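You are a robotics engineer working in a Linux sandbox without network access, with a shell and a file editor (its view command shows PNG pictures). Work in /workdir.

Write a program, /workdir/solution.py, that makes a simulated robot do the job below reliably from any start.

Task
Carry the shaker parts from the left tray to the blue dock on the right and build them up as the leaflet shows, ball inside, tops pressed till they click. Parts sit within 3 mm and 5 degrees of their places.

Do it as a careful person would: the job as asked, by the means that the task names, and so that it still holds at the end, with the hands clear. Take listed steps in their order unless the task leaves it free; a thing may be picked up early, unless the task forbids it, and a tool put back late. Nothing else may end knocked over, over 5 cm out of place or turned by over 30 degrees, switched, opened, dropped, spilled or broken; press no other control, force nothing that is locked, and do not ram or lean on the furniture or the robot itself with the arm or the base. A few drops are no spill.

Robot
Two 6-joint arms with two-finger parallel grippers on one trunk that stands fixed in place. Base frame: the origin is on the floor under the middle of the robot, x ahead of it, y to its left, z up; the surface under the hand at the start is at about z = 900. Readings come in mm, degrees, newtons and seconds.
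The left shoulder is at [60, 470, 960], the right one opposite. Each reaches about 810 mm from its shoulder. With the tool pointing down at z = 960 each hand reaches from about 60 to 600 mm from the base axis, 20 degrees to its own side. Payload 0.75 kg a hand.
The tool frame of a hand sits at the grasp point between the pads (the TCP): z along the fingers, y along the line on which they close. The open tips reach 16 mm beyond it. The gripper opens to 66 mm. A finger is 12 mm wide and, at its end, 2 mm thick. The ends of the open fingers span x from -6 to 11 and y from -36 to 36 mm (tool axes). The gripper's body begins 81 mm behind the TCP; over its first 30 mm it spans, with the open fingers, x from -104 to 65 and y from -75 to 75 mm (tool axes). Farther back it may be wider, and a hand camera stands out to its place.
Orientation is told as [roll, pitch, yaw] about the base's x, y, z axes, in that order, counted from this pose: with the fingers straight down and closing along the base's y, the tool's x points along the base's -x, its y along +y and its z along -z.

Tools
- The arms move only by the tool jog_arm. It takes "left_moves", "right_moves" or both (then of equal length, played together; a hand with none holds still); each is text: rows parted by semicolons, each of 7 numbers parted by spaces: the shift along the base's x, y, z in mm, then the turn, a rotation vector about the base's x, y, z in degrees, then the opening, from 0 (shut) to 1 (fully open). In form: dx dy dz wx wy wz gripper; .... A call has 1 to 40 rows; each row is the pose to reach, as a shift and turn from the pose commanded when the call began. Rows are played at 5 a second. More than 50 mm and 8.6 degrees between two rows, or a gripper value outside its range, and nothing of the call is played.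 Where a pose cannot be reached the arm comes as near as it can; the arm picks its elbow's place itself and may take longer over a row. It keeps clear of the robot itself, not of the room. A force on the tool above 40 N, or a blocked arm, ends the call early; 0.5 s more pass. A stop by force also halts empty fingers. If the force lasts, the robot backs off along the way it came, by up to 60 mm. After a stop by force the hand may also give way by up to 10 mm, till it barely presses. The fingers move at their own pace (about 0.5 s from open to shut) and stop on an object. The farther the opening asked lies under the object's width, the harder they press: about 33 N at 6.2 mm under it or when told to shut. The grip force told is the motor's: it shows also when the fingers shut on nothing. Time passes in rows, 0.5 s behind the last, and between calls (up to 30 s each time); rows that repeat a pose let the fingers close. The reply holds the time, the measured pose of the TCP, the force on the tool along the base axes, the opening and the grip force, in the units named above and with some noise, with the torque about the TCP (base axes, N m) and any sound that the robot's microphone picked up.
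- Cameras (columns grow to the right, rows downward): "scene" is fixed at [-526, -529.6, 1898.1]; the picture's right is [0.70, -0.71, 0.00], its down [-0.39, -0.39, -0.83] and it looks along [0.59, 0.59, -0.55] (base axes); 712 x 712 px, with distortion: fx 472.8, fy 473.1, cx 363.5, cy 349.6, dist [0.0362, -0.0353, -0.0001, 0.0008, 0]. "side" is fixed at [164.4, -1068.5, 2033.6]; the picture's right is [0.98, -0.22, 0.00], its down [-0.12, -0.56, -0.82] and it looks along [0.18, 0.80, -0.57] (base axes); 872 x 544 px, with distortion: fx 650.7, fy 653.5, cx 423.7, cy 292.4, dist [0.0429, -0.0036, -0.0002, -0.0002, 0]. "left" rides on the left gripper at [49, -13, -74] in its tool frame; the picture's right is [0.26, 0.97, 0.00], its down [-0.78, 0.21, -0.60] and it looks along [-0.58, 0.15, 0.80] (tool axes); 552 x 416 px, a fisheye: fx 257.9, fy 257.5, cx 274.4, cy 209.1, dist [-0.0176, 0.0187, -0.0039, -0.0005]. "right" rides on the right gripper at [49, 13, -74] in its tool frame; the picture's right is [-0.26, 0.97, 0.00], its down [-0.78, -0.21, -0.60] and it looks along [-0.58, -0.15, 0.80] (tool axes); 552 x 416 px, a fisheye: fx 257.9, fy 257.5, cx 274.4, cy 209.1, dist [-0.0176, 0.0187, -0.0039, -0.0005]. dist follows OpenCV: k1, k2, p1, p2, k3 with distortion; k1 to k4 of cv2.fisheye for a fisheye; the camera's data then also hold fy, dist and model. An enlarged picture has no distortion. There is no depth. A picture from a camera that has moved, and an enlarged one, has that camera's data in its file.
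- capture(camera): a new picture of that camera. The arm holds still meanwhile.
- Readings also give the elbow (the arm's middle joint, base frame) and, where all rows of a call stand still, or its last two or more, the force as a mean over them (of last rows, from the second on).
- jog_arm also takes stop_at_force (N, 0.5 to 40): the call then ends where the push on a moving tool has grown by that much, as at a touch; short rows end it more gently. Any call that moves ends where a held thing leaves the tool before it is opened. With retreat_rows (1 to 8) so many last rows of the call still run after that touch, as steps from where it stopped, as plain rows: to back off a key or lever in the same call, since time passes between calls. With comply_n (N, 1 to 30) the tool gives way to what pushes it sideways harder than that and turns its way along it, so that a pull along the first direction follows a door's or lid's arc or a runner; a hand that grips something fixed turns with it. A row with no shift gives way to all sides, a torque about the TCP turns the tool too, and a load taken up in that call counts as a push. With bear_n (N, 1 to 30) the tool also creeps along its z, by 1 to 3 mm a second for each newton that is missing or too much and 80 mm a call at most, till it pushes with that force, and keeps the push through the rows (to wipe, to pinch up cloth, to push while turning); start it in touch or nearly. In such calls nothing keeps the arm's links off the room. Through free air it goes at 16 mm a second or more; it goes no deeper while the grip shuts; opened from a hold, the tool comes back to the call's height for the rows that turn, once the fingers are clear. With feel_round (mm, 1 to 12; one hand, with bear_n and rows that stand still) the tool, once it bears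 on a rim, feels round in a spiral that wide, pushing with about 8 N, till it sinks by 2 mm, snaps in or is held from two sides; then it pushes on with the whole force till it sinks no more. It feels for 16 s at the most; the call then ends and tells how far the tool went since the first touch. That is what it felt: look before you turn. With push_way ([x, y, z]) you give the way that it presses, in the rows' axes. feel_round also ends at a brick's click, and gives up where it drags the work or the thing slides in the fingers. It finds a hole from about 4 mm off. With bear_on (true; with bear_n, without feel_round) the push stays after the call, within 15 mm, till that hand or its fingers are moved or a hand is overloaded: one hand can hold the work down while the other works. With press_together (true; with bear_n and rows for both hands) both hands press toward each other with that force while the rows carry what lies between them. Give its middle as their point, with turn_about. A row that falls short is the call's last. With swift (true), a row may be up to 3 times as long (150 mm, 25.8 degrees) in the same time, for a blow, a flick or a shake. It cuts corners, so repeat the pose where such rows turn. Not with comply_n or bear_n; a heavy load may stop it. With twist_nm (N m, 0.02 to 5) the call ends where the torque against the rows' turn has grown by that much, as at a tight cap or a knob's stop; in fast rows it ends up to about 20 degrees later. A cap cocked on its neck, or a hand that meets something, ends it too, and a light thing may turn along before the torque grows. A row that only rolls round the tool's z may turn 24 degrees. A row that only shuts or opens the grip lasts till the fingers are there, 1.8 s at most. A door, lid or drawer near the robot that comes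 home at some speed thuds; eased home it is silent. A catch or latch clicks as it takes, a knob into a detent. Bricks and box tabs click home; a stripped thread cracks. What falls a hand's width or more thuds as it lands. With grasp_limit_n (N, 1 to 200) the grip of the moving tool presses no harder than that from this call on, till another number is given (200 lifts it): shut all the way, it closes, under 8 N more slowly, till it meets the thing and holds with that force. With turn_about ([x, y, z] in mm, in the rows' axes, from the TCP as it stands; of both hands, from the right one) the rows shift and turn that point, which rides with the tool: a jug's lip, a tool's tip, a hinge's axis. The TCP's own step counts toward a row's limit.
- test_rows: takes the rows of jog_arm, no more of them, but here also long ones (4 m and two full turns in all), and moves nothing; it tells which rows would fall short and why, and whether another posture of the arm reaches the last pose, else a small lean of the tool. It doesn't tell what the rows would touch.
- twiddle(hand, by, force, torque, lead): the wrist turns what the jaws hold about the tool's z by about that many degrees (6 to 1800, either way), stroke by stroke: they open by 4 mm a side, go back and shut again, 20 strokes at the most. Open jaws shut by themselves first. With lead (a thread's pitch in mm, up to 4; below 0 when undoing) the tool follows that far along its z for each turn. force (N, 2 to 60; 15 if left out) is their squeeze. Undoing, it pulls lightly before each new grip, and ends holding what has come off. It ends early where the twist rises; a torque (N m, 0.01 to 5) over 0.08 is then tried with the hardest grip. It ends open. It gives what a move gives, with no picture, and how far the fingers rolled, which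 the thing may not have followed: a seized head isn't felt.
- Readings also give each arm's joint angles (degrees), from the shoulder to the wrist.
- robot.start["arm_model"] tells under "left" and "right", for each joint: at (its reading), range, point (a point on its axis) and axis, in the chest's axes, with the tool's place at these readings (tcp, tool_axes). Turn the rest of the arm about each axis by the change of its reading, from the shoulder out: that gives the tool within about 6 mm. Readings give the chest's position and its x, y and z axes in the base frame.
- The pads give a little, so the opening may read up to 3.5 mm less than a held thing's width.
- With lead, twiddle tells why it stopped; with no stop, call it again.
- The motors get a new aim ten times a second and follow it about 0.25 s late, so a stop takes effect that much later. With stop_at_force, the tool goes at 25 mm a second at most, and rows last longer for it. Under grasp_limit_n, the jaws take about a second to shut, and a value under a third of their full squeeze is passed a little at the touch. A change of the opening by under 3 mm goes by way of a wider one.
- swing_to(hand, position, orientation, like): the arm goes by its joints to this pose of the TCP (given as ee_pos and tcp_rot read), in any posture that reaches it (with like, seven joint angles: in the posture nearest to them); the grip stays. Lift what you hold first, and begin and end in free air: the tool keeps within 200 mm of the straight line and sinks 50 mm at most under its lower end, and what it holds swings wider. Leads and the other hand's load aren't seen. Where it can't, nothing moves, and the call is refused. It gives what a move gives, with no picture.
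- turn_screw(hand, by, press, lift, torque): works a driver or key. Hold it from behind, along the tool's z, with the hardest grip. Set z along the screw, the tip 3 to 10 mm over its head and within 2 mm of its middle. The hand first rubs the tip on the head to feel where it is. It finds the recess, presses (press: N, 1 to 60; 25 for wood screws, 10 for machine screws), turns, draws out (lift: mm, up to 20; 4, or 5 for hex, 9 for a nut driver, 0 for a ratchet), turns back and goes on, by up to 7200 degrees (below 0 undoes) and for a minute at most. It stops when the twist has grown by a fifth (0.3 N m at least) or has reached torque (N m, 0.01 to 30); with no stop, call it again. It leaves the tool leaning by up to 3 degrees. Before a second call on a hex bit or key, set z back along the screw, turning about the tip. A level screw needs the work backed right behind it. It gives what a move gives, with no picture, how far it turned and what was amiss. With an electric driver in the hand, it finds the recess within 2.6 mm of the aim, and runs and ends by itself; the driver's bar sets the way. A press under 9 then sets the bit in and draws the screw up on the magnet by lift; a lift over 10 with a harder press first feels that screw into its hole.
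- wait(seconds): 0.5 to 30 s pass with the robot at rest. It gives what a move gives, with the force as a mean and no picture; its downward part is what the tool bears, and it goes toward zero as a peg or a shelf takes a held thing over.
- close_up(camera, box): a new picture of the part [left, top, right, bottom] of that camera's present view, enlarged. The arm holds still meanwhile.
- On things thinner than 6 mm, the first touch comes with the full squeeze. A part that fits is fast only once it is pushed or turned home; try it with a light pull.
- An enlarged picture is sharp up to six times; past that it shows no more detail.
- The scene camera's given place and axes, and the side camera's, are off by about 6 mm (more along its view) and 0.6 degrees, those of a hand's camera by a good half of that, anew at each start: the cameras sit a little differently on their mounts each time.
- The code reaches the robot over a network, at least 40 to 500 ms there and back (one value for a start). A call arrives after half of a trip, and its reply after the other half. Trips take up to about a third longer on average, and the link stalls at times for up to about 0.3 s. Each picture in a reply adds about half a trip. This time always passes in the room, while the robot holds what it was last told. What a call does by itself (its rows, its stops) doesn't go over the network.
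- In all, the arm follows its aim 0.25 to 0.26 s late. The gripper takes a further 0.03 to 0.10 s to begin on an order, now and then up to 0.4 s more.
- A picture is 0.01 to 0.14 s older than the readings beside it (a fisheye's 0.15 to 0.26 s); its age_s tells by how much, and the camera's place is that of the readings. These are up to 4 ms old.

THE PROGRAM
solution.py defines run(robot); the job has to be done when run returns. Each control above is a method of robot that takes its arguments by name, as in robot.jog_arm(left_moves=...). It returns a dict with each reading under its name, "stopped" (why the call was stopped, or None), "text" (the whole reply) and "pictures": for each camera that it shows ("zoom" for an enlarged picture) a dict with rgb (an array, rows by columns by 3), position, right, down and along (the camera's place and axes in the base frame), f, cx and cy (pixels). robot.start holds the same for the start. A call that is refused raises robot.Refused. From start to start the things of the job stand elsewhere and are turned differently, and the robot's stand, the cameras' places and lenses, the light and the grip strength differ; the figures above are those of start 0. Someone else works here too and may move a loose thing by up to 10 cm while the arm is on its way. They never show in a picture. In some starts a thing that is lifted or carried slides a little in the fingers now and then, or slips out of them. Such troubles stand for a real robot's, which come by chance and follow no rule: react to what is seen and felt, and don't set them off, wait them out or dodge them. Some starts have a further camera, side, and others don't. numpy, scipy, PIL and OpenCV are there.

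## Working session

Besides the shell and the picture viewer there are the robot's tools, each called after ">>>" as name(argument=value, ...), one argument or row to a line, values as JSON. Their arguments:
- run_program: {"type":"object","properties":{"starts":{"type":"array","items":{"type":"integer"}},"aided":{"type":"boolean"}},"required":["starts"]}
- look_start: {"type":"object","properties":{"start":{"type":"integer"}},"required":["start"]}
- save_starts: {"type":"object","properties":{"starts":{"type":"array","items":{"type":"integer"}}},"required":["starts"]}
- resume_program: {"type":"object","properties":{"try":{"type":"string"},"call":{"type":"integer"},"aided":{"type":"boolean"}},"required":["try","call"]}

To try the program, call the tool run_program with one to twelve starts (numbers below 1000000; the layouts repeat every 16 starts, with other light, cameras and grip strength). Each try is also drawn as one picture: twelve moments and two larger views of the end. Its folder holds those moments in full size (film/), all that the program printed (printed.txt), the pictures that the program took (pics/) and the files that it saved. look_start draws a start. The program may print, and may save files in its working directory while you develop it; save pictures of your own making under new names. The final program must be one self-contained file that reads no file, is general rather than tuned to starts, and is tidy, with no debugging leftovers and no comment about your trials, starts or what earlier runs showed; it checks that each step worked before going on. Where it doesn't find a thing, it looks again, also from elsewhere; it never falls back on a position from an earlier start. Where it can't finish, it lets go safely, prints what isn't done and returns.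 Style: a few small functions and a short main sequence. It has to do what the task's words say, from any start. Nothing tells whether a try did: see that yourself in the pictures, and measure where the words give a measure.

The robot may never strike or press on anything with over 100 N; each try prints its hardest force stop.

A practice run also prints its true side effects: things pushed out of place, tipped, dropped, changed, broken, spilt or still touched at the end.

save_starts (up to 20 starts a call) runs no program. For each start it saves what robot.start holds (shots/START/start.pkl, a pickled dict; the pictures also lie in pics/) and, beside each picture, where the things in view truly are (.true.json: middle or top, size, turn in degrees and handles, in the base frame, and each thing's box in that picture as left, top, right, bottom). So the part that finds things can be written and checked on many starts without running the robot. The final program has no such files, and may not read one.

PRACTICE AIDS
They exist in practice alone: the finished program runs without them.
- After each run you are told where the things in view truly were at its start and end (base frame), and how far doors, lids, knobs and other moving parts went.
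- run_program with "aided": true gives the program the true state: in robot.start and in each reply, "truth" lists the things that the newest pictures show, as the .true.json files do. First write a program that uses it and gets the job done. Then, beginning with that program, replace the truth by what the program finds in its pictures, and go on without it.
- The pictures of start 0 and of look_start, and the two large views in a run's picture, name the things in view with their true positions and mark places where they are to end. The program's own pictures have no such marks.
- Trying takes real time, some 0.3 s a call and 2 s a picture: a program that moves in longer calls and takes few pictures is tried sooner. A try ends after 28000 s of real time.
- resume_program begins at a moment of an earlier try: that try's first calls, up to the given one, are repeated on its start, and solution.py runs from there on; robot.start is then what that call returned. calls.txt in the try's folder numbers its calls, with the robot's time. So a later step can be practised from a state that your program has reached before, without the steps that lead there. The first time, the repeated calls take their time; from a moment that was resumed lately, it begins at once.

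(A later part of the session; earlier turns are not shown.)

```bash
cd /workdir && cat src/f_scene.py src/g_handling.py
```

```text
# ---------------------------------------------------------------- the counter and what is on it

# How far off a guessed pose may be.
STANDING = [4, 4, 1, 0.3, 0.3, 0.3]
SEATED = [2, 2, 1, 1, 1, 1]
HELD = [4, 4, 5, 5, 5, 5]
ASKEW = [6, 6, 5, 10, 10, 10]
NEARBY = frame(grid(range(-4, 5, 2), range(-4, 5, 2), [0]))
# Things that can look like a piece of another come last.
SHAPES = [SHAKER_SEAT, JIGGER_SEAT, TIN, STRAINER, JIGGER, CUP, CAP, BALL]
SIDES = [(0, 30), (45, 25), (-45, 35)]    # swing and slant of the looks at one place


class Scene:
    """Where things were last seen."""

    def __init__(self, left, right):
        self.arms = self.left, self.right = left, right
        self.plates, self.poses, self.cups, self.built = {}, {}, [], []
        self.fallen = None    # the part that need not be upright any more
        self.tried = []       # tool poses used in the present step; a new attempt prefers others

    def put_plate(self, plate, pose):
        if plate is DOCK:
            for part in self.built:
                self.poses[part] = pose @ inv(self.plates[DOCK]) @ self.poses[part]
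        self.poses.update({seat: pose @ spot for seat, spot in plate.seats.items()})
        self.plates[plate] = pose

    def put(self, shape, pose):
        """Enter a thing in place of whatever was taken to stand there; a cup displaces no part."""
        def apart(other, where):
            least = max(28, 0.85 * (other.radii[0] + shape.radii[0]))
            return norm((other.centre(where) - shape.centre(pose))[:2]) > least

        self.cups = [where for where in self.cups if apart(CUP, where)]
        if shape is not CUP:
            self.poses = {other: where for other, where in self.poses.items()
                          if apart(other, where) or other not in self.loose()} | {shape: pose}
        elif all(apart(*thing) for thing in self.poses.items()):
            self.cups.append(pose)

    def upset(self, part):
        self.fallen = None if part is BALL else part

    def loose(self):
        return [shape for shape in SHAPES if shape not in [*DOCK.seats, *self.built]]

    def things(self):
        return [*self.poses.items(), *((CUP, pose) for pose in self.cups)]

    def goal(self, part):
        base, height = STEPS[part]
        return self.poses[base] @ frame(UP * height)

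    def lane(self, ahead, y):
        """A point on the counter, so far ahead of the line through tray and dock."""
        dock, tray = place(self.plates[DOCK]), place(self.plates[TRAY])
        return np.array([np.interp(y, (dock[1], tray[1]), (dock[0], tray[0])) + ahead, y, COUNTER])

    def beyond(self, plate, points):
        return plate.beyond(apply(inv(self.plates[plate]), points))

    def on_ground(self, points):
        level = (COUNTER + TRAY_FLOOR * (self.beyond(TRAY, points) < 0)
                 + DOCK.height * (self.beyond(DOCK, points) < 0))
        return np.c_[points[:, :2], level]

    def spot(self, part):
        """The point of the ground under the part's middle."""
        return self.on_ground(part.centre(self.poses[part])[None])[0]

    def room(self, points, but_at=None):
        """Least distance of each set of points from all that stands on the counter."""
        z = points[..., 2] - COUNTER
        distances = [shape.distance(apply(inv(pose), points)) for shape, pose in self.things()
                     if but_at is None or norm((shape.centre(pose) - but_at)[:2]) > 15]
        if self.plates:
            distances += [np.maximum(abs(self.beyond(TRAY, points) + 2) - 2, z - TRAY.height),
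                          np.maximum(self.beyond(DOCK, points), z - DOCK.height)]
        return np.min([z + 10, *distances], axis=(0, -1))

    def explains(self, view, shape, guess, fallen):
        """Whether a known thing accounts for what looks like the shape in this pose."""
        axis, rank = apply(guess, np.outer(np.linspace(0, shape.height, 9), UP)), SHAPES.index
        return any(norm(shape.centre(pose - guess)) < 8 if other is shape
                   else other.hides(apply(inv(pose), axis), place(inv(pose) @ view.pose)).mean() > 0.4
                   and (other not in self.loose() or view.likeness(other, NEARBY @ pose).max() > 0.25)
                   for other, pose in self.things() if fallen or rank(other) <= rank(shape))


def travel(scene, arm, goal):
    """Go to the pose, rising over whatever is in the way. A load is carried no higher than need be."""
    path, points = arm.path(goal, 25), hand_points(arm.width)
    route, lifts = arm.pose_at(path), np.zeros(len(path))
    if arm.load:
        points = np.concatenate([points, apply(arm.hold, arm.load.points)])
        heights = route[:, 2, 3] - route[[0, -1], 2, 3].min()
        route, lifts[[0, -1]] = raised(route, -heights), heights[[0, -1]]
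    for lift in range(0, 300, 10):
        lifts = np.maximum(lifts, (lift + 10) * (scene.room(apply(raised(route, lift), points)) < 30))
    steps = np.arange(len(path))
    route = raised(route, (lifts - 25 * np.maximum(abs(steps - steps[:, None]) - 1, 0)).max(1))
    if route[0, 2, 3] > arm.pose[2, 3] + 5:
        arm.move(route[0])
    arm.follow(arm.joints_for(route, path))
    if route[-1, 2, 3] > goal[2, 3] + 5:
        arm.move(goal)


def park(scene, arm):
    home = frame((250, 430 * arm.sign, COUNTER + 300)) @ attitude(-10 * arm.sign, 5)
    if norm(gap(home, arm.pose)) > 40:
        if arm.pose[2, 3] < COUNTER + 170:
            arm.move(raised(arm.pose, COUNTER + 200 - arm.pose[2, 3]))
        travel(scene, arm, home)


def make_way(scene, arm):
    park(scene, scene.left if arm is scene.right else scene.right)


def approach(scene, arm, target, swing, slant, distance):
    """Go to where the camera sees the target about so."""
    changes = grid([0, -15, 15, -30, 30], range(-20, 41, 5), range(-80, 201, 40))
    poses = arm.viewpoint(target, *(changes + [swing, slant, distance]).T)
    cost = (norm(changes / [20, 10, 60], axis=1) + 10 * np.maximum(-arm.ease(poses), 0)
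            + 100 * np.maximum(COUNTER + 170 - poses[:, 2, 3], 0)
            + 100 * np.maximum(35 - scene.room(apply(poses, hand_points(FULL_OPEN))), 0))
    make_way(scene, arm)
    travel(scene, arm, poses[cost.argmin()])
    if arm.opening < FULL_OPEN:
        arm.grip(FULL_OPEN)
    arm.rest()


def look(scene, arm, target, radius, swing=0, slant=30, distance=360):
    approach(scene, arm, target, swing, slant, distance)
    return arm.snap(target, radius)


def sightings(scene, arm, shape, *guesses):
    """Fit the shape in an enlarged picture, from each of the guesses, given as (pose, doubt)."""
    centre = shape.centre(guesses[0][0])
    view = arm.snap(centre, shape.size + 12)
    others = [(other, pose) for other, pose in scene.things()
              if other is not shape and other.distance(apply(inv(pose), centre))[0] > 0]
    if arm.load not in (None, shape):
        others.append((arm.load, arm.pose @ arm.hold))
    return [best_fit(view, shape, pose, doubt, others) for pose, doubt in guesses]


def sight(scene, arm, shape, *guesses):
    """The best sighting; the first guess stands unless another matches clearly better."""
    first, *others = sightings(scene, arm, shape, *guesses)
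    return clearest(others, first.match + 0.06) or first


def measure(scene, arm, shape, *guesses):
    """The pose of a thing that has to be near the guess."""
    arm.rest()
    sighting = sight(scene, arm, shape, *guesses)
    if sighting.match < 0.85 * shape.least_match:
        raise Trouble(f"the {shape.name} does not show where it was expected")
    return sighting.pose


def notice(scene, arm, view, shape, spots, fallen=False):
    """Take a closer look at whatever resembles the shape in the view."""
    for guess in view.search(shape, spots, shape.rests() if fallen else SPINS[:1]):
        guesses = [(guess, STANDING)] + fallen * [(guess, ASKEW), (guess @ shape.stance(180), ASKEW)]
        glance = clearest(fit(view, shape, *each, (4, 2.5, 1.5)) for each in guesses)
        if glance.match > shape.least_match - 0.1 and not scene.explains(view, shape, guess, fallen):
            sighting = sight(scene, arm, shape, *guesses)
            if shape is CAP and scene.fallen is CAP:
                orient_cap(sighting)
            if sighting.match > shape.least_match + 0.08 * fallen:
                scene.put(shape, sighting.pose)
        if shape in scene.poses and norm(shape.centre(scene.poses[shape] - guess)) < shape.size:
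            return


def scan(scene, target, side=SIDES[0]):
    """Look at the counter round the target and take note of what is there."""
    arm = scene.left if target[1] > 0 else scene.right
    view = look(scene, arm, target + 20 * UP, 170, *side)
    steps = np.arange(-170, 171, 2.5)
    spots = scene.on_ground(target + grid(steps, steps, [0]))
    for shape in scene.loose():
        notice(scene, arm, view, shape, spots)
    if scene.fallen and scene.fallen not in scene.poses:
        notice(scene, arm, view, scene.fallen, spots, fallen=True)


def scan_for(scene, part, target, side):
    """Whether a fresh look at the target shows the part."""
    scene.poses.pop(part, None)
    scan(scene, target, side)
    return part in scene.poses


def confirmed(scene, part, first_side):
    """Whether another look shows the part in the same pose."""
    pose, spot = scene.poses[part], scene.spot(part)
    for side in sorted(SIDES, key=lambda side: side == first_side):
        if scan_for(scene, part, spot, side):
            if norm(place(scene.poses[part] - pose)) < 8:
                return True
            pose, spot = scene.poses[part], scene.spot(part)
    return False


def find(scene, part):
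    """Look for the part where it was last seen, then all over the counter, till two looks agree."""
    tray, dock = place(scene.plates[TRAY]), place(scene.plates[DOCK])
    centre = scene.spot(part) if part in scene.poses else tray
    nearby = [(centre, side) for side in SIDES if part in scene.poses]
    tiles = sorted((scene.lane(ahead, y) for ahead in (-50, 110)
                    for y in np.arange(tray[1] + 240, dock[1] - 200, -160)),
                   key=lambda tile: norm(tile - centre))
    for sweep in SIDES:
        for target, side in nearby + [(tile, sweep) for tile in tiles]:
            if scan_for(scene, part, target, side) and confirmed(scene, part, side):
                return
        scene.upset(part)
    raise Lost(f"the {part.name} is nowhere to be seen")


def find_plate(scene, arm, plate):
    for swing in (0, 30, -30):
        views = [look(scene, arm, np.array([400, y * arm.sign, COUNTER]), 450, swing, 25, 420)
                 for y in (450, 300, 150)]
        if sighting := clearest((spot_slab(view, plate) for view in views), 0.55):
            return sighting.pose
    raise Trouble(f"the {arm.side} hand sees no {plate.name}")


def calibrate(scene):
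    """Each arm looks at its own plate from all round, then at the other one's."""
    left, right = scene.left, scene.right
    calibration = Calibration([left, right])
    around = [(0, 5), (110, 5), (55, 35), (0, 25), (-110, 5), (-55, 35), (0, 40), (0, -5)]
    for arm, plate in [(right, DOCK), (left, TRAY), (left, DOCK), (right, TRAY)]:
        own = plate not in calibration.plates
        pose = find_plate(scene, arm, plate) if own else calibration.plates[plate]
        angles = around if own else [(0, 55), (-25 * arm.sign, 55), (15 * arm.sign, 45)]
        distance = 1.3 * plate.radius + 140 if own else 520
        for swing, slant in angles:
            view = look(scene, arm, place(pose), plate.radius + 45, swing, slant, distance)
            if not calibration.count(arm, FINGERTIPS):
                calibration.add_fingertips(arm, arm.snap(place(arm.pose), 55, with_fingers=True))
            calibration.add_plate(arm, view, plate)
            pose = calibration.plates.get(plate, pose)
        if own and calibration.count(arm, plate) < len(angles) / 2:
            raise Trouble(f"the {arm.side} arm could not be calibrated")
    for plate, pose in calibration.plates.items():
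        scene.put_plate(plate, pose)


# ---------------------------------------------------------------- handling

PAD = np.array([3.5, 0, 12])    # where the fingers touch what they hold, in the tool's frame
TIP = np.array([3.5, 0, 16])
GRIP = {TIN: 88, BALL: 16.5, STRAINER: 44.5, CAP: 14, JIGGER: 60}    # height of the pads on a part
LIFT = 36.0
EASY, AWKWARD, HOPELESS = 6, 40, 1e6    # degrees of awkwardness


def girth(part):
    """Width of what the fingers have to pass and hold."""
    return 2 * part.radius_at(np.linspace(GRIP[part], part.height)).max()


def gape(part):
    return min(girth(part) + 14, FULL_OPEN)


def hover(part, pose, tool):
    """How far the tool has to rise for its fingertips to be clear of the part."""
    return apply(pose, part.points)[:, 2].max() - apply(tool, TIP)[0, 2] + 18


def awkwardness(scene, arm, part, poses, holds):
    """What speaks against holding the part in each pose (rows) with each hold (columns)."""
    tools, centre = poses[:, None] @ inv(holds), part.centre(poses[0])
    costs = np.full(tools.shape[:2], np.inf)
    usable = (lean(tools) > 110) & (abs(tools[..., 2, 1]) <= abs(tools[..., 2, 1]).min() + 0.09)
    if not usable.any():
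        return costs
    tools = tools[usable]
    ends = np.array([tools, raised(tools, 40)])
    ease = np.minimum(*map(arm.ease, ends))
    room = np.minimum(scene.room(apply(ends, hand_points(gape(part))), centre),
                      scene.room(apply(ends, HAND), centre) - 10).min(0)
    swing = (bearing(tools[:, :3, 1]) - bearing(centre - arm.shoulder) + 90) % 360 - 180
    repeats = sum(np.exp(-(norm(gap(tools, tried), axis=1) / 30) ** 2) for tried in scene.tried)
    costs[usable] = (((180 - lean(tools)) / 20) ** 2 + (swing / 90) ** 2 + repeats / 4
                     + np.exp((8 - ease) / 4) + np.exp((14 - room) / 3))
    return costs


def drawback(scene, part, poses):
    """What speaks against leaving the part so: it will rock, or has to be turned once more."""
    away = (bearing(poses[:, :3, 2]) - bearing(place(poses) - scene.right.shoulder)) % 360 - 180
    rocking = 4 + (4 * lean(poses) / max(part.tipping, 1)) ** 2
    return np.select([lean(poses) < 1, lean(poses) < 45], [0, rocking], AWKWARD + (away / 30) ** 2)


def plan(scene, arm, part, targets):
    """The least awkwardness of taking the part to one of the target poses, and the grasp for it."""
    holds = inv(raised(attitude(0, np.arange(-180, 180, 5)) @ frame(-PAD), GRIP[part]))
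    poses = scene.poses[part] @ SPINS
    first = awkwardness(scene, arm, part, poses, holds)
    handy = first.min(0) <= first.min() + AWKWARD
    later = awkwardness(scene, arm, part, targets, holds[handy])
    costs = first[:, handy] + (later + drawback(scene, part, targets)[:, None]).min(0)
    pose, hold = np.unravel_index(costs.argmin(), costs.shape)
    return costs.min(), poses[pose] @ inv(holds[handy][hold])


def placing(scene, arm, targets):
    """The handiest of these poses for the load."""
    costs = awkwardness(scene, arm, arm.load, targets, arm.hold[None])[:, 0]
    return targets[np.argmin(costs + drawback(scene, arm.load, targets))]


def holding(arm):
    return arm.load is not None and arm.width > arm.opening + 2


def check_hold(scene, arm):
    """See how the load sits in the fingers now."""
    part, pose = arm.load, arm.pose @ arm.hold
    if not holding(arm):
        raise Trouble(f"the {part.name} is not in the {arm.side} hand")
    doubts = [HELD[:3] + STANDING[3:]] if part is BALL else [HELD, ASKEW]
    pose = measure(scene, arm, part, *((pose, doubt) for doubt in doubts))
    arm.hold = inv(arm.pose) @ pose


def remeasure(scene, arm, part):
    pose = scene.poses[part]
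    doubts = [STANDING, HELD] if lean(pose) > 3 else [STANDING]
    scene.poses[part] = measure(scene, arm, part, *((pose, doubt) for doubt in doubts))
    return scene.poses[part]


def pick(scene, arm, part, grasp):
    """Come down on the part, looking again on the way, then take and lift it."""
    scene.poses[part] = scene.poses[part] @ spun(bearing((inv(scene.poses[part]) @ grasp)[:3, 1]) - 90)
    hold, above = inv(grasp) @ scene.poses[part], hover(part, scene.poses[part], grasp)
    scene.tried.append(grasp)
    make_way(scene, arm)
    travel(scene, arm, raised(grasp, above + 20))
    for height, opening, within in [(above, FULL_OPEN, 2)] + 3 * [(0, gape(part), 1)]:
        grasp = remeasure(scene, arm, part) @ inv(hold)
        if norm(place(grasp - arm.pose)) < 3.5:
            break
        arm.grip(opening)
        arm.move(raised(grasp, height + 3), 8)
        arm.settle(raised(grasp, height), within)
    else:
        raise Trouble(f"the fingers did not get round the {part.name}")
    arm.load, arm.hold = part, inv(arm.pose) @ scene.poses.pop(part)
    arm.grip(girth(part) - 11, 5)
    arm.move(raised(arm.pose, LIFT), 10)
    check_hold(scene, arm)


def release(scene, arm):
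    part = arm.load
    arm.relax(arm.pose)
    scene.poses[part], arm.load = arm.pose @ arm.hold, None
    arm.grip(gape(part) if lean(scene.poses[part]) < 5 else FULL_OPEN, 6)
    arm.move(raised(arm.pose, hover(part, scene.poses[part], arm.pose) + 10), 8)
    arm.grip(FULL_OPEN)


def set_down(scene, arm, targets):
    part, target = arm.load, placing(scene, arm, targets)
    travel(scene, arm, raised(target @ inv(arm.hold), LIFT))
    with suppress(Trouble):
        check_hold(scene, arm)
    goal = target @ inv(arm.hold)
    arm.settle(raised(goal, 8), 3)
    arm.land(goal)
    if gap(arm.pose, goal)[2] > 12:
        raise Trouble(f"the {part.name} did not come down on the counter")
    if lean(target) > 1:
        scene.upset(part)
    release(scene, arm)


def free_spot(scene, part, arms):
    """The poses in which the part can be left at the best free place that these arms reach."""
    holds = inv(raised(attitude(0, np.array([0, 15, 30])) @ frame(-PAD), GRIP[part]))
    spots = np.array([scene.lane(ahead, y) for ahead, y in grid([-45, 0, 45], range(-170, 71, 40))])
    margins = np.minimum(scene.beyond(TRAY, spots), scene.beyond(DOCK, spots))
    spots = frame(spots[margins > part.size + 10])
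    wanted = 70 if part is scene.fallen else 40
    own = part.centre(scene.poses[part]) if part in scene.poses else None
    costs = [np.exp((wanted - scene.room(apply(raised(spot, wanted), part.points), own)) / 5)
             + sum(awkwardness(scene, arm, part, spot @ SPINS, holds).min() for arm in arms)
             for spot in spots]
    return spots[np.argmin(costs)] @ part.leavings()
```

>>> run_program(
  starts=[9600,9601,9602,9603,9604,9605,9606,9607,9608,9609,9610,9611],
)

```text
start 9600: the program ran to its end; ended at 1010 s after 737 calls; force stops 0; side effects: none; picture: runs/043_start9600/film.png
truly, at the start (base frame, mm): shaker tin middle [351.0, 403.0, 957.0], turned -86.0 degrees; chilling ball middle [452.0, 402.0, 920.0], turned -67.0 degrees; copper jigger middle [394.0, 336.0, 939.0], turned 103.0 degrees; strainer top middle [365.0, 209.0, 930.0], turned -6.0 degrees; shaker cap middle [574.0, 373.0, 911.0], turned 25.0 degrees; plastic cup middle [400.0, 510.0, 944.0], turned -90.0 degrees; shaker dock middle [420.0, -370.0, 920.0], turned -90.0 degrees; drying tray middle [402.0, 311.0, 906.0], turned -86.0 degrees; plastic cup middle [360.0, 610.0, 944.0], turned 60.0 degrees; plastic cup middle [510.0, 510.0, 944.0], turned 10.0 degrees; plastic cup middle [470.0, 600.0, 944.0], turned -40.0 degrees; lane five send button middle [629.0, -494.0, 902.0], slid to -0.0 (shut 0.0, open 2.0); sponge middle [370.0, -810.0, 916.0]; tall glass middle [400.0, 740.0, 975.0], turned -90.0 degrees
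truly, at the end (base frame, mm): shaker tin middle [421.0, -337.0, 969.0], turned -173.0 degrees; chilling ball middle [420.0, -338.0, 936.0], turned -134.0 degrees; copper jigger middle [419.0, -415.0, 951.0], turned 99.0 degrees; strainer top middle [421.0, -337.0, 1039.0], turned -81.0 degrees; shaker cap middle [421.0, -337.0, 1062.0], turned -59.0 degrees; plastic cup middle [400.0, 510.0, 944.0], turned -90.0 degrees; plastic cup middle [360.0, 610.0, 944.0], turned 60.0 degrees; shaker dock middle [420.0, -370.0, 920.0], turned -90.0 degrees; drying tray middle [402.0, 311.0, 906.0], turned -86.0 degrees; plastic cup middle [510.0, 510.0, 944.0], turned 10.0 degrees; plastic cup middle [470.0, 600.0, 944.0], turned -40.0 degrees; tall glass middle [400.0, 740.0, 975.0], turned -90.0 degrees
truly, parts that move: lane five send button slides from 0 (shut) to 2 (open) mm: -0 at the start, -0 to -0 on the way, -0 at the end; lane four send button slides from 0 (shut) to 2 (open) mm: -0 at the start, -0 to -0 on the way, -0 at the end; lane three send button slides from 0 (shut) to 2 (open) mm: -0 at the start, -0 to -0 on the way, -0 at the end; lane six send button slides from 0 (shut) to 2 (open) mm: -0 at the start, -0 to -0 on the way, -0 at the end; lane two send button slides from 0 (shut) to 2 (open) mm: -0 at the start, -0 to -0 on the way, -0 at the end; lane one send button slides from 0 (shut) to 2 (open) mm: -0 at the start, -0 to -0 on the way, -0 at the end; shaker lid turns from 0 (shut) to 100 (open) degrees: 100 at the start, 100 to 100 on the way, 100 at the end
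Mishap: the strainer is not in the left hand.
Mishap: the left arm was stopped: stopped in row 1 (left hand): the held thing left the tool; the commanded pose is now the measured one.
The shaker is built.

start 9601: the program ran to its end; ended at 1027 s after 763 calls; force stops 0; side effects: none; picture: runs/043_start9601/film.png
truly, at the start (base frame, mm): shaker tin middle [588.0, 390.0, 953.0], turned 57.0 degrees; chilling ball middle [487.0, 454.0, 920.0], turned 18.0 degrees; copper jigger middle [537.0, 42.0, 935.0], turned 157.0 degrees; strainer top middle [447.0, 254.0, 930.0], turned -135.0 degrees; shaker cap middle [376.0, 454.0, 915.0], turned 140.0 degrees; drying tray middle [447.0, 341.0, 906.0], turned -90.0 degrees; shaker dock middle [470.0, -320.0, 920.0], turned -90.0 degrees; sponge middle [420.0, -760.0, 916.0]; plastic cup middle [450.0, 560.0, 944.0], turned -90.0 degrees
truly, at the end (base frame, mm): shaker tin middle [471.0, -287.0, 969.0], turned -16.0 degrees; chilling ball middle [471.0, -288.0, 936.0], turned -156.0 degrees; copper jigger middle [471.0, -364.0, 951.0], turned 129.0 degrees; strainer top middle [471.0, -287.0, 1039.0], turned -174.0 degrees; shaker cap middle [471.0, -287.0, 1062.0], turned -102.0 degrees; plastic cup middle [450.0, 560.0, 944.0], turned -90.0 degrees; shaker dock middle [470.0, -320.0, 920.0], turned -90.0 degrees; drying tray middle [447.0, 341.0, 906.0], turned -90.0 degrees; plastic cup middle [410.0, 660.0, 944.0], turned 60.0 degrees; plastic cup middle [560.0, 560.0, 944.0], turned 10.0 degrees; plastic cup middle [520.0, 650.0, 944.0], turned -40.0 degrees
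truly, parts that move: lane four send button slides from 0 (shut) to 2 (open) mm: -0 at the start, -0 to -0 on the way, -0 at the end; lane five send button slides from 0 (shut) to 2 (open) mm: -0 at the start, -0 to -0 on the way, -0 at the end; lane three send button slides from 0 (shut) to 2 (open) mm: -0 at the start, -0 to -0 on the way, -0 at the end; lane six send button slides from 0 (shut) to 2 (open) mm: -0 at the start, -0 to -0 on the way, -0 at the end; lane two send button slides from 0 (shut) to 2 (open) mm: -0 at the start, -0 to -0 on the way, -0 at the end; lane one send button slides from 0 (shut) to 2 (open) mm: -0 at the start, -0 to -0 on the way, -0 at the end; shaker lid turns from 0 (shut) to 100 (open) degrees: 100 at the start, 100 to 100 on the way, 100 at the end
Mishap: the strainer does not show where it was expected.
The shaker is built.

start 9602: the program ran to its end; ended at 962 s after 701 calls; force stops 0; side effects: none; picture: runs/043_start9602/film.png
truly, at the start (base frame, mm): shaker tin middle [421.0, 320.0, 957.0], turned -156.0 degrees; chilling ball middle [514.0, 359.0, 916.0], turned 33.0 degrees; copper jigger middle [301.0, 334.0, 939.0], turned 41.0 degrees; strainer top middle [407.0, 167.0, 926.0], turned 40.0 degrees; shaker cap middle [240.0, 415.0, 911.0], turned -57.0 degrees; drying tray middle [355.0, 385.0, 906.0], turned -90.0 degrees; plastic cup middle [350.0, 610.0, 944.0], turned -90.0 degrees; plastic cup middle [460.0, 610.0, 944.0], turned 10.0 degrees; plastic cup middle [420.0, 700.0, 944.0], turned -40.0 degrees; plastic cup middle [310.0, 710.0, 944.0], turned 60.0 degrees; shaker dock middle [370.0, -270.0, 920.0], turned -90.0 degrees; lane two send button middle [571.0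, 302.0, 902.0], slid to -0.0 (shut 0.0, open 2.0); sponge middle [320.0, -710.0, 916.0]; lane one send button middle [600.0, 537.0, 902.0], slid to -0.0 (shut 0.0, open 2.0); lane five send button middle [579.0, -394.0, 902.0], slid to -0.0 (shut 0.0, open 2.0); jigger middle [550.0, 730.0, 944.0], turned -90.0 degrees
truly, at the end (base frame, mm): shaker tin middle [370.0, -237.0, 969.0], turned 151.0 degrees; chilling ball middle [370.0, -236.0, 936.0], turned -29.0 degrees; copper jigger middle [369.0, -314.0, 951.0], turned 45.0 degrees; strainer top middle [370.0, -237.0, 1039.0], turned 4.0 degrees; shaker cap middle [370.0, -237.0, 1062.0], turned -135.0 degrees; drying tray middle [355.0, 385.0, 906.0], turned -90.0 degrees; plastic cup middle [350.0, 610.0, 944.0], turned -90.0 degrees; shaker dock middle [370.0, -270.0, 920.0], turned -90.0 degrees; plastic cup middle [460.0, 610.0, 944.0], turned 10.0 degrees; plastic cup middle [310.0, 710.0, 944.0], turned 60.0 degrees; sponge middle [320.0, -710.0, 916.0]; plastic cup middle [420.0, 700.0, 944.0], turned -40.0 degrees; lane five send button middle [579.0, -394.0, 902.0], slid to -0.0 (shut 0.0, open 2.0)
truly, parts that move: lane two send button slides from 0 (shut) to 2 (open) mm: -0 at the start, -0 to -0 on the way, -0 at the end; lane one send button slides from 0 (shut) to 2 (open) mm: -0 at the start, -0 to -0 on the way, -0 at the end; lane five send button slides from 0 (shut) to 2 (open) mm: -0 at the start, -0 to -0 on the way, -0 at the end; lane six send button slides from 0 (shut) to 2 (open) mm: -0 at the start, -0 to -0 on the way, -0 at the end; lane four send button slides from 0 (shut) to 2 (open) mm: -0 at the start, -0 to -0 on the way, -0 at the end; lane three send button slides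 from 0 (shut) to 2 (open) mm: -0 at the start, -0 to -0 on the way, -0 at the end
The shaker is built.

start 9603: the program ran to its end; ended at 941 s after 610 calls; force stops 0; side effects: none; picture: runs/043_start9603/film.png
truly, at the start (base frame, mm): shaker tin middle [252.0, 371.0, 953.0], turned -40.0 degrees; chilling ball middle [361.0, 292.0, 920.0], turned -59.0 degrees; copper jigger middle [431.0, -8.0, 935.0], turned 92.0 degrees; strainer top middle [288.0, 87.0, 930.0], turned -110.0 degrees; shaker cap middle [362.0, 66.0, 915.0], turned -100.0 degrees; drying tray middle [341.0, 177.0, 906.0], turned -89.0 degrees; plastic cup middle [350.0, 410.0, 944.0], turned -90.0 degrees; plastic cup middle [460.0, 410.0, 944.0], turned 10.0 degrees; lane two send button middle [571.0, 102.0, 902.0], slid to -0.0 (shut 0.0, open 2.0); lane three send button middle [557.0, -130.0, 902.0], slid to -0.0 (shut 0.0, open 2.0); plastic cup middle [310.0, 510.0, 944.0], turned 60.0 degrees; plastic cup middle [420.0, 500.0, 944.0], turned -40.0 degrees; lane one send button middle [600.0, 336.0, 902.0], slid to -0.0 (shut 0.0, open 2.0)
truly, at the end (base frame, mm): shaker tin middle [371.0, -438.0, 969.0], turned 161.0 degrees; chilling ball middle [371.0, -437.0, 936.0], turned 103.0 degrees; copper jigger middle [370.0, -515.0, 951.0], turned 124.0 degrees; strainer top middle [371.0, -438.0, 1039.0], turned -158.0 degrees; shaker cap middle [371.0, -438.0, 1062.0], turned 168.0 degrees; plastic cup middle [310.0, 510.0, 944.0], turned 60.0 degrees; plastic cup middle [350.0, 410.0, 944.0], turned -90.0 degrees; shaker dock middle [370.0, -470.0, 920.0], turned -90.0 degrees; plastic cup middle [420.0, 500.0, 944.0], turned -40.0 degrees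; tall glass middle [350.0, 640.0, 975.0], turned -90.0 degrees; plastic cup middle [460.0, 410.0, 944.0], turned 10.0 degrees; lid middle [530.0, 650.0, 1129.0], turned -70.0 degrees; drying tray middle [341.0, 177.0, 906.0], turned -89.0 degrees; orange juice bottle middle [530.0, 650.0, 1016.0], turned -70.0 degrees; jigger middle [550.0, 530.0, 944.0], turned -90.0 degrees; lane four send button middle [561.0, -362.0, 902.0], slid to -0.0 (shut 0.0, open 2.0)
truly, parts that move: lane two send button slides from 0 (shut) to 2 (open) mm: -0 at the start, -0 to -0 on the way, -0 at the end; lane three send button slides from 0 (shut) to 2 (open) mm: -0 at the start, -0 to -0 on the way, -0 at the end; lane one send button slides from 0 (shut) to 2 (open) mm: -0 at the start, -0 to -0 on the way, -0 at the end; lane four send button slides from 0 (shut) to 2 (open) mm: -0 at the start, -0 to -0 on the way, -0 at the end; lane five send button slides from 0 (shut) to 2 (open) mm: -0 at the start, -0 to -0 on the way, -0 at the end
Mishap: the strainer does not show where it was expected.
Mishap: the right arm was stopped: stopped in row 1 (right hand): the held thing left the tool; the commanded pose is now the measured one.
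The shaker is built.

start 9604: the program ran to its end; ended at 1243 s after 860 calls; force stops 0; side effects: none; picture: runs/043_start9604/film.png
truly, at the start (base frame, mm): shaker tin middle [360.0, 380.0, 957.0], turned -90.0 degrees; chilling ball middle [456.0, 403.0, 920.0], turned -147.0 degrees; copper jigger middle [534.0, 162.0, 935.0], turned -84.0 degrees; strainer top middle [372.0, 227.0, 930.0], turned 91.0 degrees; shaker cap middle [285.0, 202.0, 911.0], turned 43.0 degrees; plastic cup middle [400.0, 510.0, 944.0], turned -90.0 degrees; drying tray middle [405.0, 285.0, 906.0], turned -90.0 degrees; plastic cup middle [510.0, 510.0, 944.0], turned 10.0 degrees; plastic cup middle [360.0, 610.0, 944.0], turned 60.0 degrees; plastic cup middle [470.0, 600.0, 944.0], turned -40.0 degrees; shaker dock middle [420.0, -370.0, 920.0], turned -90.0 degrees; lane one send button middle [650.0, 437.0, 902.0], slid to -0.0 (shut 0.0, open 2.0); jigger middle [600.0, 630.0, 944.0], turned -90.0 degrees; lane two send button middle [621.0, 202.0, 902.0], slid to -0.0 (shut 0.0, open 2.0); tall glass middle [400.0, 740.0, 975.0], turned -90.0 degrees; lid middle [580.0, 750.0, 1129.0], turned -70.0 degrees
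truly, at the end (base frame, mm): shaker tin middle [421.0, -337.0, 969.0], turned 173.0 degrees; chilling ball middle [420.0, -338.0, 936.0], turned 118.0 degrees; copper jigger middle [419.0, -415.0, 951.0], turned -168.0 degrees; strainer top middle [421.0, -337.0, 1039.0], turned 24.0 degrees; shaker cap middle [421.0, -337.0, 1062.0], turned -59.0 degrees; plastic cup middle [400.0, 510.0, 944.0], turned -90.0 degrees; plastic cup middle [360.0, 610.0, 944.0], turned 60.0 degrees; shaker dock middle [420.0, -370.0, 920.0], turned -90.0 degrees; drying tray middle [405.0, 285.0, 906.0], turned -90.0 degrees; plastic cup middle [510.0, 510.0, 944.0], turned 10.0 degrees; plastic cup middle [470.0, 600.0, 944.0], turned -40.0 degrees; tall glass middle [400.0, 740.0, 975.0], turned -90.0 degrees
truly, parts that move: lane one send button slides from 0 (shut) to 2 (open) mm: -0 at the start, -0 to -0 on the way, -0 at the end; lane two send button slides from 0 (shut) to 2 (open) mm: -0 at the start, -0 to -0 on the way, -0 at the end; lane five send button slides from 0 (shut) to 2 (open) mm: -0 at the start, -0 to -0 on the way, -0 at the end; lane four send button slides from 0 (shut) to 2 (open) mm: -0 at the start, -0 to -0 on the way, -0 at the end; lane three send button slides from 0 (shut) to 2 (open) mm: -0 at the start, -0 to -0 on the way, -0 at the end; lane six send button slides from 0 (shut) to 2 (open) mm: -0 at the start, -0 to -0 on the way, -0 at the end
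Mishap: the tin does not show where it was expected.
Mishap: the right arm was stopped: stopped in row 9 (right hand): the held thing left the tool; the commanded pose is now the measured one.
The shaker is built.

start 9605: the program ran to its end; ended at 1199 s after 743 calls; force stops 0; side effects: none; picture: runs/043_start9605/film.png
truly, at the start (base frame, mm): shaker tin middle [433.0, 377.0, 957.0], turned -18.0 degrees; chilling ball middle [557.0, 342.0, 916.0], turned 44.0 degrees; copper jigger middle [550.0, 192.0, 935.0], turned 174.0 degrees; strainer top middle [365.0, 181.0, 930.0], turned -89.0 degrees; shaker cap middle [406.0, 249.0, 915.0], turned -11.0 degrees; drying tray middle [398.0, 272.0, 906.0], turned -89.0 degrees; plastic cup middle [400.0, 510.0, 944.0], turned -90.0 degrees; plastic cup middle [510.0, 510.0, 944.0], turned 10.0 degrees; plastic cup middle [360.0, 610.0, 944.0], turned 60.0 degrees; lane three send button middle [607.0, -30.0, 902.0], slid to -0.0 (shut 0.0, open 2.0); plastic cup middle [470.0, 600.0, 944.0], turned -40.0 degrees; lane two send button middle [621.0, 202.0, 902.0], slid to -0.0 (shut 0.0, open 2.0); shaker dock middle [420.0, -370.0, 920.0], turned -90.0 degrees; lane one send button middle [650.0, 437.0, 902.0], slid to -0.0 (shut 0.0, open 2.0); lane four send button middle [611.0, -261.0, 902.0], slid to -0.0 (shut 0.0, open 2.0)
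truly, at the end (base frame, mm): shaker tin middle [421.0, -338.0, 969.0], turned -103.0 degrees; chilling ball middle [421.0, -338.0, 936.0], turned -37.0 degrees; copper jigger middle [419.0, -415.0, 951.0], turned 172.0 degrees; strainer top middle [421.0, -338.0, 1039.0], turned -157.0 degrees; shaker cap middle [421.0, -338.0, 1062.0], turned -77.0 degrees; plastic cup middle [400.0, 510.0, 944.0], turned -90.0 degrees; plastic cup middle [360.0, 610.0, 944.0], turned 60.0 degrees; shaker dock middle [420.0, -370.0, 920.0], turned -90.0 degrees; drying tray middle [398.0, 272.0, 906.0], turned -89.0 degrees; plastic cup middle [510.0, 510.0, 944.0], turned 10.0 degrees; plastic cup middle [470.0, 600.0, 944.0], turned -40.0 degrees; tall glass middle [400.0, 740.0, 975.0], turned -90.0 degrees
truly, parts that move: lane three send button slides from 0 (shut) to 2 (open) mm: -0 at the start, -0 to -0 on the way, -0 at the end; lane two send button slides from 0 (shut) to 2 (open) mm: -0 at the start, -0 to -0 on the way, -0 at the end; lane one send button slides from 0 (shut) to 2 (open) mm: -0 at the start, -0 to -0 on the way, -0 at the end; lane four send button slides from 0 (shut) to 2 (open) mm: -0 at the start, -0 to -0 on the way, -0 at the end; lane five send button slides from 0 (shut) to 2 (open) mm: -0 at the start, -0 to -0 on the way, -0 at the end; lane six send button slides from 0 (shut) to 2 (open) mm: -0 at the start, -0 to -0 on the way, -0 at the end; shaker lid turns from 0 (shut) to 100 (open) degrees: 100 at the start, 100 to 100 on the way, 100 at the end
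Mishap: the strainer does not show where it was expected.
The shaker is built.

start 9606: the program ran to its end; ended at 924 s after 653 calls; force stops 0; side effects: none; picture: runs/043_start9606/film.png
truly, at the start (base frame, mm): shaker tin middle [573.0, 245.0, 953.0], turned 57.0 degrees; chilling ball middle [438.0, 339.0, 920.0], turned -12.0 degrees; copper jigger middle [288.0, 140.0, 935.0], turned -180.0 degrees; strainer top middle [417.0, 52.0, 926.0], turned -171.0 degrees; shaker cap middle [528.0, 337.0, 911.0], turned -56.0 degrees; tall glass middle [400.0, 690.0, 975.0], turned -90.0 degrees; shaker dock middle [420.0, -420.0, 920.0], turned -90.0 degrees; plastic cup middle [360.0, 560.0, 944.0], turned 60.0 degrees; lid middle [580.0, 700.0, 1129.0], turned -70.0 degrees; plastic cup middle [470.0, 550.0, 944.0], turned -40.0 degrees; orange juice bottle middle [580.0, 700.0, 1016.0], turned -70.0 degrees; plastic cup middle [400.0, 460.0, 944.0], turned -90.0 degrees; lane five send button middle [629.0, -544.0, 902.0], slid to -0.0 (shut 0.0, open 2.0); lane four send button middle [611.0, -311.0, 902.0], slid to -0.0 (shut 0.0, open 2.0); jigger middle [600.0, 580.0, 944.0], turned -90.0 degrees; plastic cup middle [510.0, 460.0, 944.0], turned 10.0 degrees
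truly, at the end (base frame, mm): shaker tin middle [421.0, -387.0, 969.0], turned -27.0 degrees; chilling ball middle [422.0, -387.0, 936.0], turned 161.0 degrees; copper jigger middle [420.0, -464.0, 951.0], turned 148.0 degrees; strainer top middle [421.0, -387.0, 1039.0], turned 144.0 degrees; shaker cap middle [421.0, -387.0, 1062.0], turned -68.0 degrees; plastic cup middle [400.0, 460.0, 944.0], turned -90.0 degrees; plastic cup middle [360.0, 560.0, 944.0], turned 60.0 degrees; shaker dock middle [420.0, -420.0, 920.0], turned -90.0 degrees; plastic cup middle [470.0, 550.0, 944.0], turned -40.0 degrees; plastic cup middle [510.0, 460.0, 944.0], turned 10.0 degrees; tall glass middle [400.0, 690.0, 975.0], turned -90.0 degrees; drying tray middle [405.0, 235.0, 906.0], turned -90.0 degrees; lid middle [580.0, 700.0, 1129.0], turned -70.0 degrees
truly, parts that move: lane five send button slides from 0 (shut) to 2 (open) mm: -0 at the start, -0 to -0 on the way, -0 at the end; lane four send button slides from 0 (shut) to 2 (open) mm: -0 at the start, -0 to -0 on the way, -0 at the end; lane three send button slides from 0 (shut) to 2 (open) mm: -0 at the start, -0 to -0 on the way, -0 at the end; lane six send button slides from 0 (shut) to 2 (open) mm: -0 at the start, -0 to -0 on the way, -0 at the end; lane two send button slides from 0 (shut) to 2 (open) mm: -0 at the start, -0 to -0 on the way, -0 at the end; lane one send button slides from 0 (shut) to 2 (open) mm: -0 at the start, -0 to -0 on the way, -0 at the end; shaker lid turns from 0 (shut) to 100 (open) degrees: 100 at the start, 100 to 100 on the way, 100 at the end
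The shaker is built.

start 9607: the program ran to its end; ended at 965 s after 710 calls; force stops 0; side effects: none; picture: runs/043_start9607/film.png
truly, at the start (base frame, mm): shaker tin middle [442.0, 135.0, 957.0], turned 178.0 degrees; chilling ball middle [566.0, 285.0, 916.0], turned -116.0 degrees; copper jigger middle [379.0, 320.0, 939.0], turned -178.0 degrees; strainer top middle [355.0, 150.0, 930.0], turned -91.0 degrees; shaker cap middle [532.0, 179.0, 911.0], turned 161.0 degrees; drying tray middle [392.0, 240.0, 906.0], turned -91.0 degrees; plastic cup middle [400.0, 460.0, 944.0], turned -90.0 degrees; lane three send button middle [607.0, -80.0, 902.0], slid to -0.0 (shut 0.0, open 2.0); plastic cup middle [510.0, 460.0, 944.0], turned 10.0 degrees; lane two send button middle [621.0, 152.0, 902.0], slid to -0.0 (shut 0.0, open 2.0); plastic cup middle [360.0, 560.0, 944.0], turned 60.0 degrees; shaker dock middle [420.0, -420.0, 920.0], turned -90.0 degrees
truly, at the end (base frame, mm): shaker tin middle [421.0, -388.0, 969.0], turned 112.0 degrees; chilling ball middle [423.0, -392.0, 936.0], turned 157.0 degrees; copper jigger middle [420.0, -466.0, 951.0], turned -169.0 degrees; strainer top middle [421.0, -388.0, 1039.0], turned -154.0 degrees; shaker cap middle [421.0, -388.0, 1062.0], turned 81.0 degrees; plastic cup middle [400.0, 460.0, 944.0], turned -90.0 degrees; plastic cup middle [360.0, 560.0, 944.0], turned 60.0 degrees; shaker dock middle [420.0, -420.0, 920.0], turned -90.0 degrees; plastic cup middle [470.0, 550.0, 944.0], turned -40.0 degrees; plastic cup middle [510.0, 460.0, 944.0], turned 10.0 degrees; drying tray middle [392.0, 240.0, 906.0], turned -91.0 degrees; tall glass middle [400.0, 690.0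, 975.0], turned -90.0 degrees; lid middle [580.0, 700.0, 1129.0], turned -70.0 degrees
truly, parts that move: lane three send button slides from 0 (shut) to 2 (open) mm: -0 at the start, -0 to -0 on the way, -0 at the end; lane two send button slides from 0 (shut) to 2 (open) mm: -0 at the start, -0 to -0 on the way, -0 at the end; lane four send button slides from 0 (shut) to 2 (open) mm: -0 at the start, -0 to -0 on the way, -0 at the end; lane five send button slides from 0 (shut) to 2 (open) mm: -0 at the start, -0 to -0 on the way, -0 at the end; lane one send button slides from 0 (shut) to 2 (open) mm: -0 at the start, -0 to -0 on the way, -0 at the end; lane six send button slides from 0 (shut) to 2 (open) mm: -0 at the start, -0 to -0 on the way, -0 at the end
The shaker is built.

start 9608: the program ran to its end; ended at 1005 s after 803 calls; force stops 0; side effects: none; picture: runs/043_start9608/film.png
truly, at the start (base frame, mm): shaker tin middle [522.0, 101.0, 953.0], turned 84.0 degrees; chilling ball middle [429.0, 315.0, 920.0], turned 92.0 degrees; copper jigger middle [384.0, 204.0, 939.0], turned 165.0 degrees; strainer top middle [307.0, 154.0, 930.0], turned -96.0 degrees; shaker cap middle [514.0, 290.0, 911.0], turned 132.0 degrees; plastic cup middle [350.0, 510.0, 944.0], turned -90.0 degrees; drying tray middle [352.0, 239.0, 906.0], turned -96.0 degrees; plastic cup middle [460.0, 510.0, 944.0], turned 10.0 degrees; shaker dock middle [370.0, -370.0, 920.0], turned -90.0 degrees; plastic cup middle [420.0, 600.0, 944.0], turned -40.0 degrees; plastic cup middle [310.0, 610.0, 944.0], turned 60.0 degrees; lane one send button middle [600.0, 437.0, 902.0], slid to -0.0 (shut 0.0, open 2.0); lane two send button middle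 [571.0, 202.0, 902.0], slid to -0.0 (shut 0.0, open 2.0); jigger middle [550.0, 630.0, 944.0], turned -90.0 degrees; lane five send button middle [579.0, -494.0, 902.0], slid to -0.0 (shut 0.0, open 2.0); sponge middle [320.0, -810.0, 916.0]
truly, at the end (base frame, mm): shaker tin middle [371.0, -338.0, 969.0], turned 26.0 degrees; chilling ball middle [372.0, -340.0, 936.0], turned 6.0 degrees; copper jigger middle [371.0, -415.0, 951.0], turned 125.0 degrees; strainer top middle [371.0, -338.0, 1039.0], turned -160.0 degrees; shaker cap middle [371.0, -338.0, 1062.0], turned 44.0 degrees; plastic cup middle [350.0, 510.0, 944.0], turned -90.0 degrees; shaker dock middle [370.0, -370.0, 920.0], turned -90.0 degrees; plastic cup middle [310.0, 610.0, 944.0], turned 60.0 degrees; plastic cup middle [460.0, 510.0, 944.0], turned 10.0 degrees; plastic cup middle [420.0, 600.0, 944.0], turned -40.0 degrees; drying tray middle [352.0, 239.0, 906.0], turned -96.0 degrees; tall glass middle [350.0, 740.0, 975.0], turned -90.0 degrees; lid middle [530.0, 750.0, 1129.0], turned -70.0 degrees
truly, parts that move: lane one send button slides from 0 (shut) to 2 (open) mm: -0 at the start, -0 to -0 on the way, -0 at the end; lane two send button slides from 0 (shut) to 2 (open) mm: -0 at the start, -0 to -0 on the way, -0 at the end; lane five send button slides from 0 (shut) to 2 (open) mm: -0 at the start, -0 to -0 on the way, -0 at the end; lane four send button slides from 0 (shut) to 2 (open) mm: -0 at the start, -0 to -0 on the way, -0 at the end; lane three send button slides from 0 (shut) to 2 (open) mm: -0 at the start, -0 to -0 on the way, -0 at the end; lane six send button slides from 0 (shut) to 2 (open) mm: -0 at the start, -0 to -0 on the way, -0 at the end
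Mishap: the left arm was stopped: stopped in row 3 (left hand): the held thing left the tool; the commanded pose is now the measured one.
The shaker is built.

start 9609: the program ran to its end; ended at 994 s after 761 calls; force stops 0; side effects: none; picture: runs/043_start9609/film.png
truly, at the start (base frame, mm): shaker tin middle [543.0, 366.0, 953.0], turned 15.0 degrees; chilling ball middle [444.0, 314.0, 921.0], turned -93.0 degrees; copper jigger middle [410.0, 173.0, 939.0], turned 179.0 degrees; strainer top middle [331.0, 205.0, 930.0], turned 93.0 degrees; shaker cap middle [422.0, 89.0, 911.0], turned -171.0 degrees; drying tray middle [394.0, 272.0, 906.0], turned -93.0 degrees; plastic cup middle [400.0, 510.0, 944.0], turned -90.0 degrees; plastic cup middle [510.0, 510.0, 944.0], turned 10.0 degrees; lane two send button middle [621.0, 202.0, 902.0], slid to -0.0 (shut 0.0, open 2.0); lane three send button middle [607.0, -30.0, 902.0], slid to -0.0 (shut 0.0, open 2.0); plastic cup middle [360.0, 610.0, 944.0], turned 60.0 degrees; shaker dock middle [420.0, -370.0, 920.0], turned -90.0 degrees; plastic cup middle [470.0, 600.0, 944.0], turned -40.0 degrees; lane four send button middle [611.0, -262.0, 902.0], slid to -0.0 (shut 0.0, open 2.0)
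truly, at the end (base frame, mm): shaker tin middle [421.0, -338.0, 969.0], turned -57.0 degrees; chilling ball middle [418.0, -339.0, 936.0], turned -165.0 degrees; copper jigger middle [420.0, -415.0, 951.0], turned -167.0 degrees; strainer top middle [421.0, -338.0, 1039.0], turned 42.0 degrees; shaker cap middle [421.0, -338.0, 1062.0], turned 125.0 degrees; plastic cup middle [400.0, 510.0, 944.0], turned -90.0 degrees; plastic cup middle [360.0, 610.0, 944.0], turned 60.0 degrees; shaker dock middle [420.0, -370.0, 920.0], turned -90.0 degrees; drying tray middle [394.0, 272.0, 906.0], turned -93.0 degrees; plastic cup middle [510.0, 510.0, 944.0], turned 10.0 degrees; plastic cup middle [470.0, 600.0, 944.0], turned -40.0 degrees; tall glass middle [400.0, 740.0, 975.0], turned -90.0 degrees
truly, parts that move: lane two send button slides from 0 (shut) to 2 (open) mm: -0 at the start, -0 to -0 on the way, -0 at the end; lane three send button slides from 0 (shut) to 2 (open) mm: -0 at the start, -0 to -0 on the way, -0 at the end; lane four send button slides from 0 (shut) to 2 (open) mm: -0 at the start, -0 to -0 on the way, -0 at the end; lane five send button slides from 0 (shut) to 2 (open) mm: -0 at the start, -0 to -0 on the way, -0 at the end; lane six send button slides from 0 (shut) to 2 (open) mm: -0 at the start, -0 to -0 on the way, -0 at the end; lane one send button slides from 0 (shut) to 2 (open) mm: -0 at the start, -0 to -0 on the way, -0 at the end; shaker lid turns from 0 (shut) to 100 (open) degrees: 100 at the start, 100 to 100 on the way, 100 at the end
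Mishap: the tin does not show where it was expected.
The shaker is built.

start 9610: the program ran to its end; ended at 1091 s after 819 calls; force stops 0; side effects: none; picture: runs/043_start9610/film.png
truly, at the start (base frame, mm): shaker tin middle [475.0, 257.0, 957.0], turned -111.0 degrees; chilling ball middle [574.0, 243.0, 920.0], turned 158.0 degrees; copper jigger middle [553.0, 13.0, 935.0], turned 98.0 degrees; strainer top middle [418.0, 80.0, 930.0], turned -111.0 degrees; shaker cap middle [513.0, 143.0, 915.0], turned -161.0 degrees; drying tray middle [483.0, 152.0, 906.0], turned -111.0 degrees; plastic cup middle [450.0, 410.0, 944.0], turned -90.0 degrees; plastic cup middle [560.0, 410.0, 944.0], turned 10.0 degrees; plastic cup middle [410.0, 510.0, 944.0], turned 60.0 degrees; lane two send button middle [671.0, 102.0, 902.0], slid to -0.0 (shut 0.0, open 2.0); plastic cup middle [520.0, 500.0, 944.0], turned -40.0 degrees; lane three send button middle [657.0, -130.0, 902.0], slid to -0.0 (shut 0.0, open 2.0)
truly, at the end (base frame, mm): shaker tin middle [471.0, -438.0, 969.0], turned 142.0 degrees; chilling ball middle [472.0, -438.0, 936.0], turned 163.0 degrees; copper jigger middle [469.0, -516.0, 951.0], turned 135.0 degrees; strainer top middle [471.0, -438.0, 1039.0], turned -163.0 degrees; shaker cap middle [471.0, -438.0, 1062.0], turned 146.0 degrees; plastic cup middle [410.0, 510.0, 944.0], turned 60.0 degrees; plastic cup middle [450.0, 410.0, 944.0], turned -90.0 degrees; shaker dock middle [470.0, -470.0, 920.0], turned -90.0 degrees; tall glass middle [450.0, 640.0, 975.0], turned -90.0 degrees; plastic cup middle [520.0, 500.0, 944.0], turned -40.0 degrees; plastic cup middle [560.0, 410.0, 944.0],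 turned 10.0 degrees; lid middle [630.0, 650.0, 1129.0], turned -70.0 degrees
truly, parts that move: lane two send button slides from 0 (shut) to 2 (open) mm: -0 at the start, -0 to -0 on the way, -0 at the end; lane three send button slides from 0 (shut) to 2 (open) mm: -0 at the start, -0 to -0 on the way, -0 at the end; lane four send button slides from 0 (shut) to 2 (open) mm: -0 at the start, -0 to -0 on the way, -0 at the end; lane five send button slides from 0 (shut) to 2 (open) mm: -0 at the start, -0 to -0 on the way, -0 at the end; lane one send button slides from 0 (shut) to 2 (open) mm: -0 at the start, -0 to -0 on the way, -0 at the end; lane six send button slides from 0 (shut) to 2 (open) mm: -0 at the start, -0 to -0 on the way, -0 at the end
Mishap: the tin does not show where it was expected.
Mishap: the tin does not show where it was expected.
Mishap: the right arm was stopped: stopped in row 1 (right hand): the held thing left the tool; the commanded pose is now the measured one.
Mishap: the left arm was stopped: stopped in row 2 (left hand): the held thing left the tool; the commanded pose is now the measured one.
The shaker is built.

start 9611: the program ran to its end; ended at 897 s after 664 calls; force stops 0; side effects: none; picture: runs/043_start9611/film.png
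truly, at the start (base frame, mm): shaker tin middle [324.0, 387.0, 957.0], turned 34.0 degrees; chilling ball middle [524.0, 407.0, 916.0], turned -58.0 degrees; copper jigger middle [319.0, 70.0, 935.0], turned -126.0 degrees; strainer top middle [313.0, 270.0, 930.0], turned 103.0 degrees; shaker cap middle [418.0, 314.0, 915.0], turned -22.0 degrees; drying tray middle [346.0, 341.0, 906.0], turned -90.0 degrees; shaker dock middle [370.0, -320.0, 920.0], turned -90.0 degrees; plastic cup middle [350.0, 560.0, 944.0], turned -90.0 degrees; sponge middle [320.0, -760.0, 916.0]; lane five send button middle [579.0, -444.0, 902.0], slid to -0.0 (shut 0.0, open 2.0); plastic cup middle [460.0, 560.0, 944.0], turned 10.0 degrees; lane two send button middle [571.0, 252.0, 902.0], slid to -0.0 (shut 0.0, open 2.0); plastic cup middle [310.0, 660.0, 944.0], turned 60.0 degrees; plastic cup middle [420.0, 650.0, 944.0], turned -40.0 degrees; lane four send button middle [561.0, -211.0, 902.0], slid to -0.0 (shut 0.0, open 2.0)
truly, at the end (base frame, mm): shaker tin middle [371.0, -288.0, 969.0], turned -43.0 degrees; chilling ball middle [374.0, -287.0, 936.0], turned -145.0 degrees; copper jigger middle [369.0, -365.0, 951.0], turned -105.0 degrees; strainer top middle [371.0, -288.0, 1039.0], turned 41.0 degrees; shaker cap middle [371.0, -288.0, 1062.0], turned -64.0 degrees; plastic cup middle [350.0, 560.0, 944.0], turned -90.0 degrees; drying tray middle [346.0, 341.0, 906.0], turned -90.0 degrees; shaker dock middle [370.0, -320.0, 920.0], turned -90.0 degrees; plastic cup middle [310.0, 660.0, 944.0], turned 60.0 degrees; plastic cup middle [460.0, 560.0, 944.0], turned 10.0 degrees; plastic cup middle [420.0, 650.0, 944.0], turned -40.0 degrees; sponge middle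 [320.0, -760.0, 916.0]
truly, parts that move: lane five send button slides from 0 (shut) to 2 (open) mm: -0 at the start, -0 to -0 on the way, -0 at the end; lane two send button slides from 0 (shut) to 2 (open) mm: -0 at the start, -0 to -0 on the way, -0 at the end; lane four send button slides from 0 (shut) to 2 (open) mm: -0 at the start, -0 to -0 on the way, -0 at the end; lane three send button slides from 0 (shut) to 2 (open) mm: -0 at the start, -0 to -0 on the way, -0 at the end; lane six send button slides from 0 (shut) to 2 (open) mm: -0 at the start, -0 to -0 on the way, -0 at the end; lane one send button slides from 0 (shut) to 2 (open) mm: -0 at the start, -0 to -0 on the way, -0 at the end; shaker lid turns from 0 (shut) to 100 (open) degrees: 100 at the start, 100 to 100 on the way, 100 at the end
The shaker is built.
```

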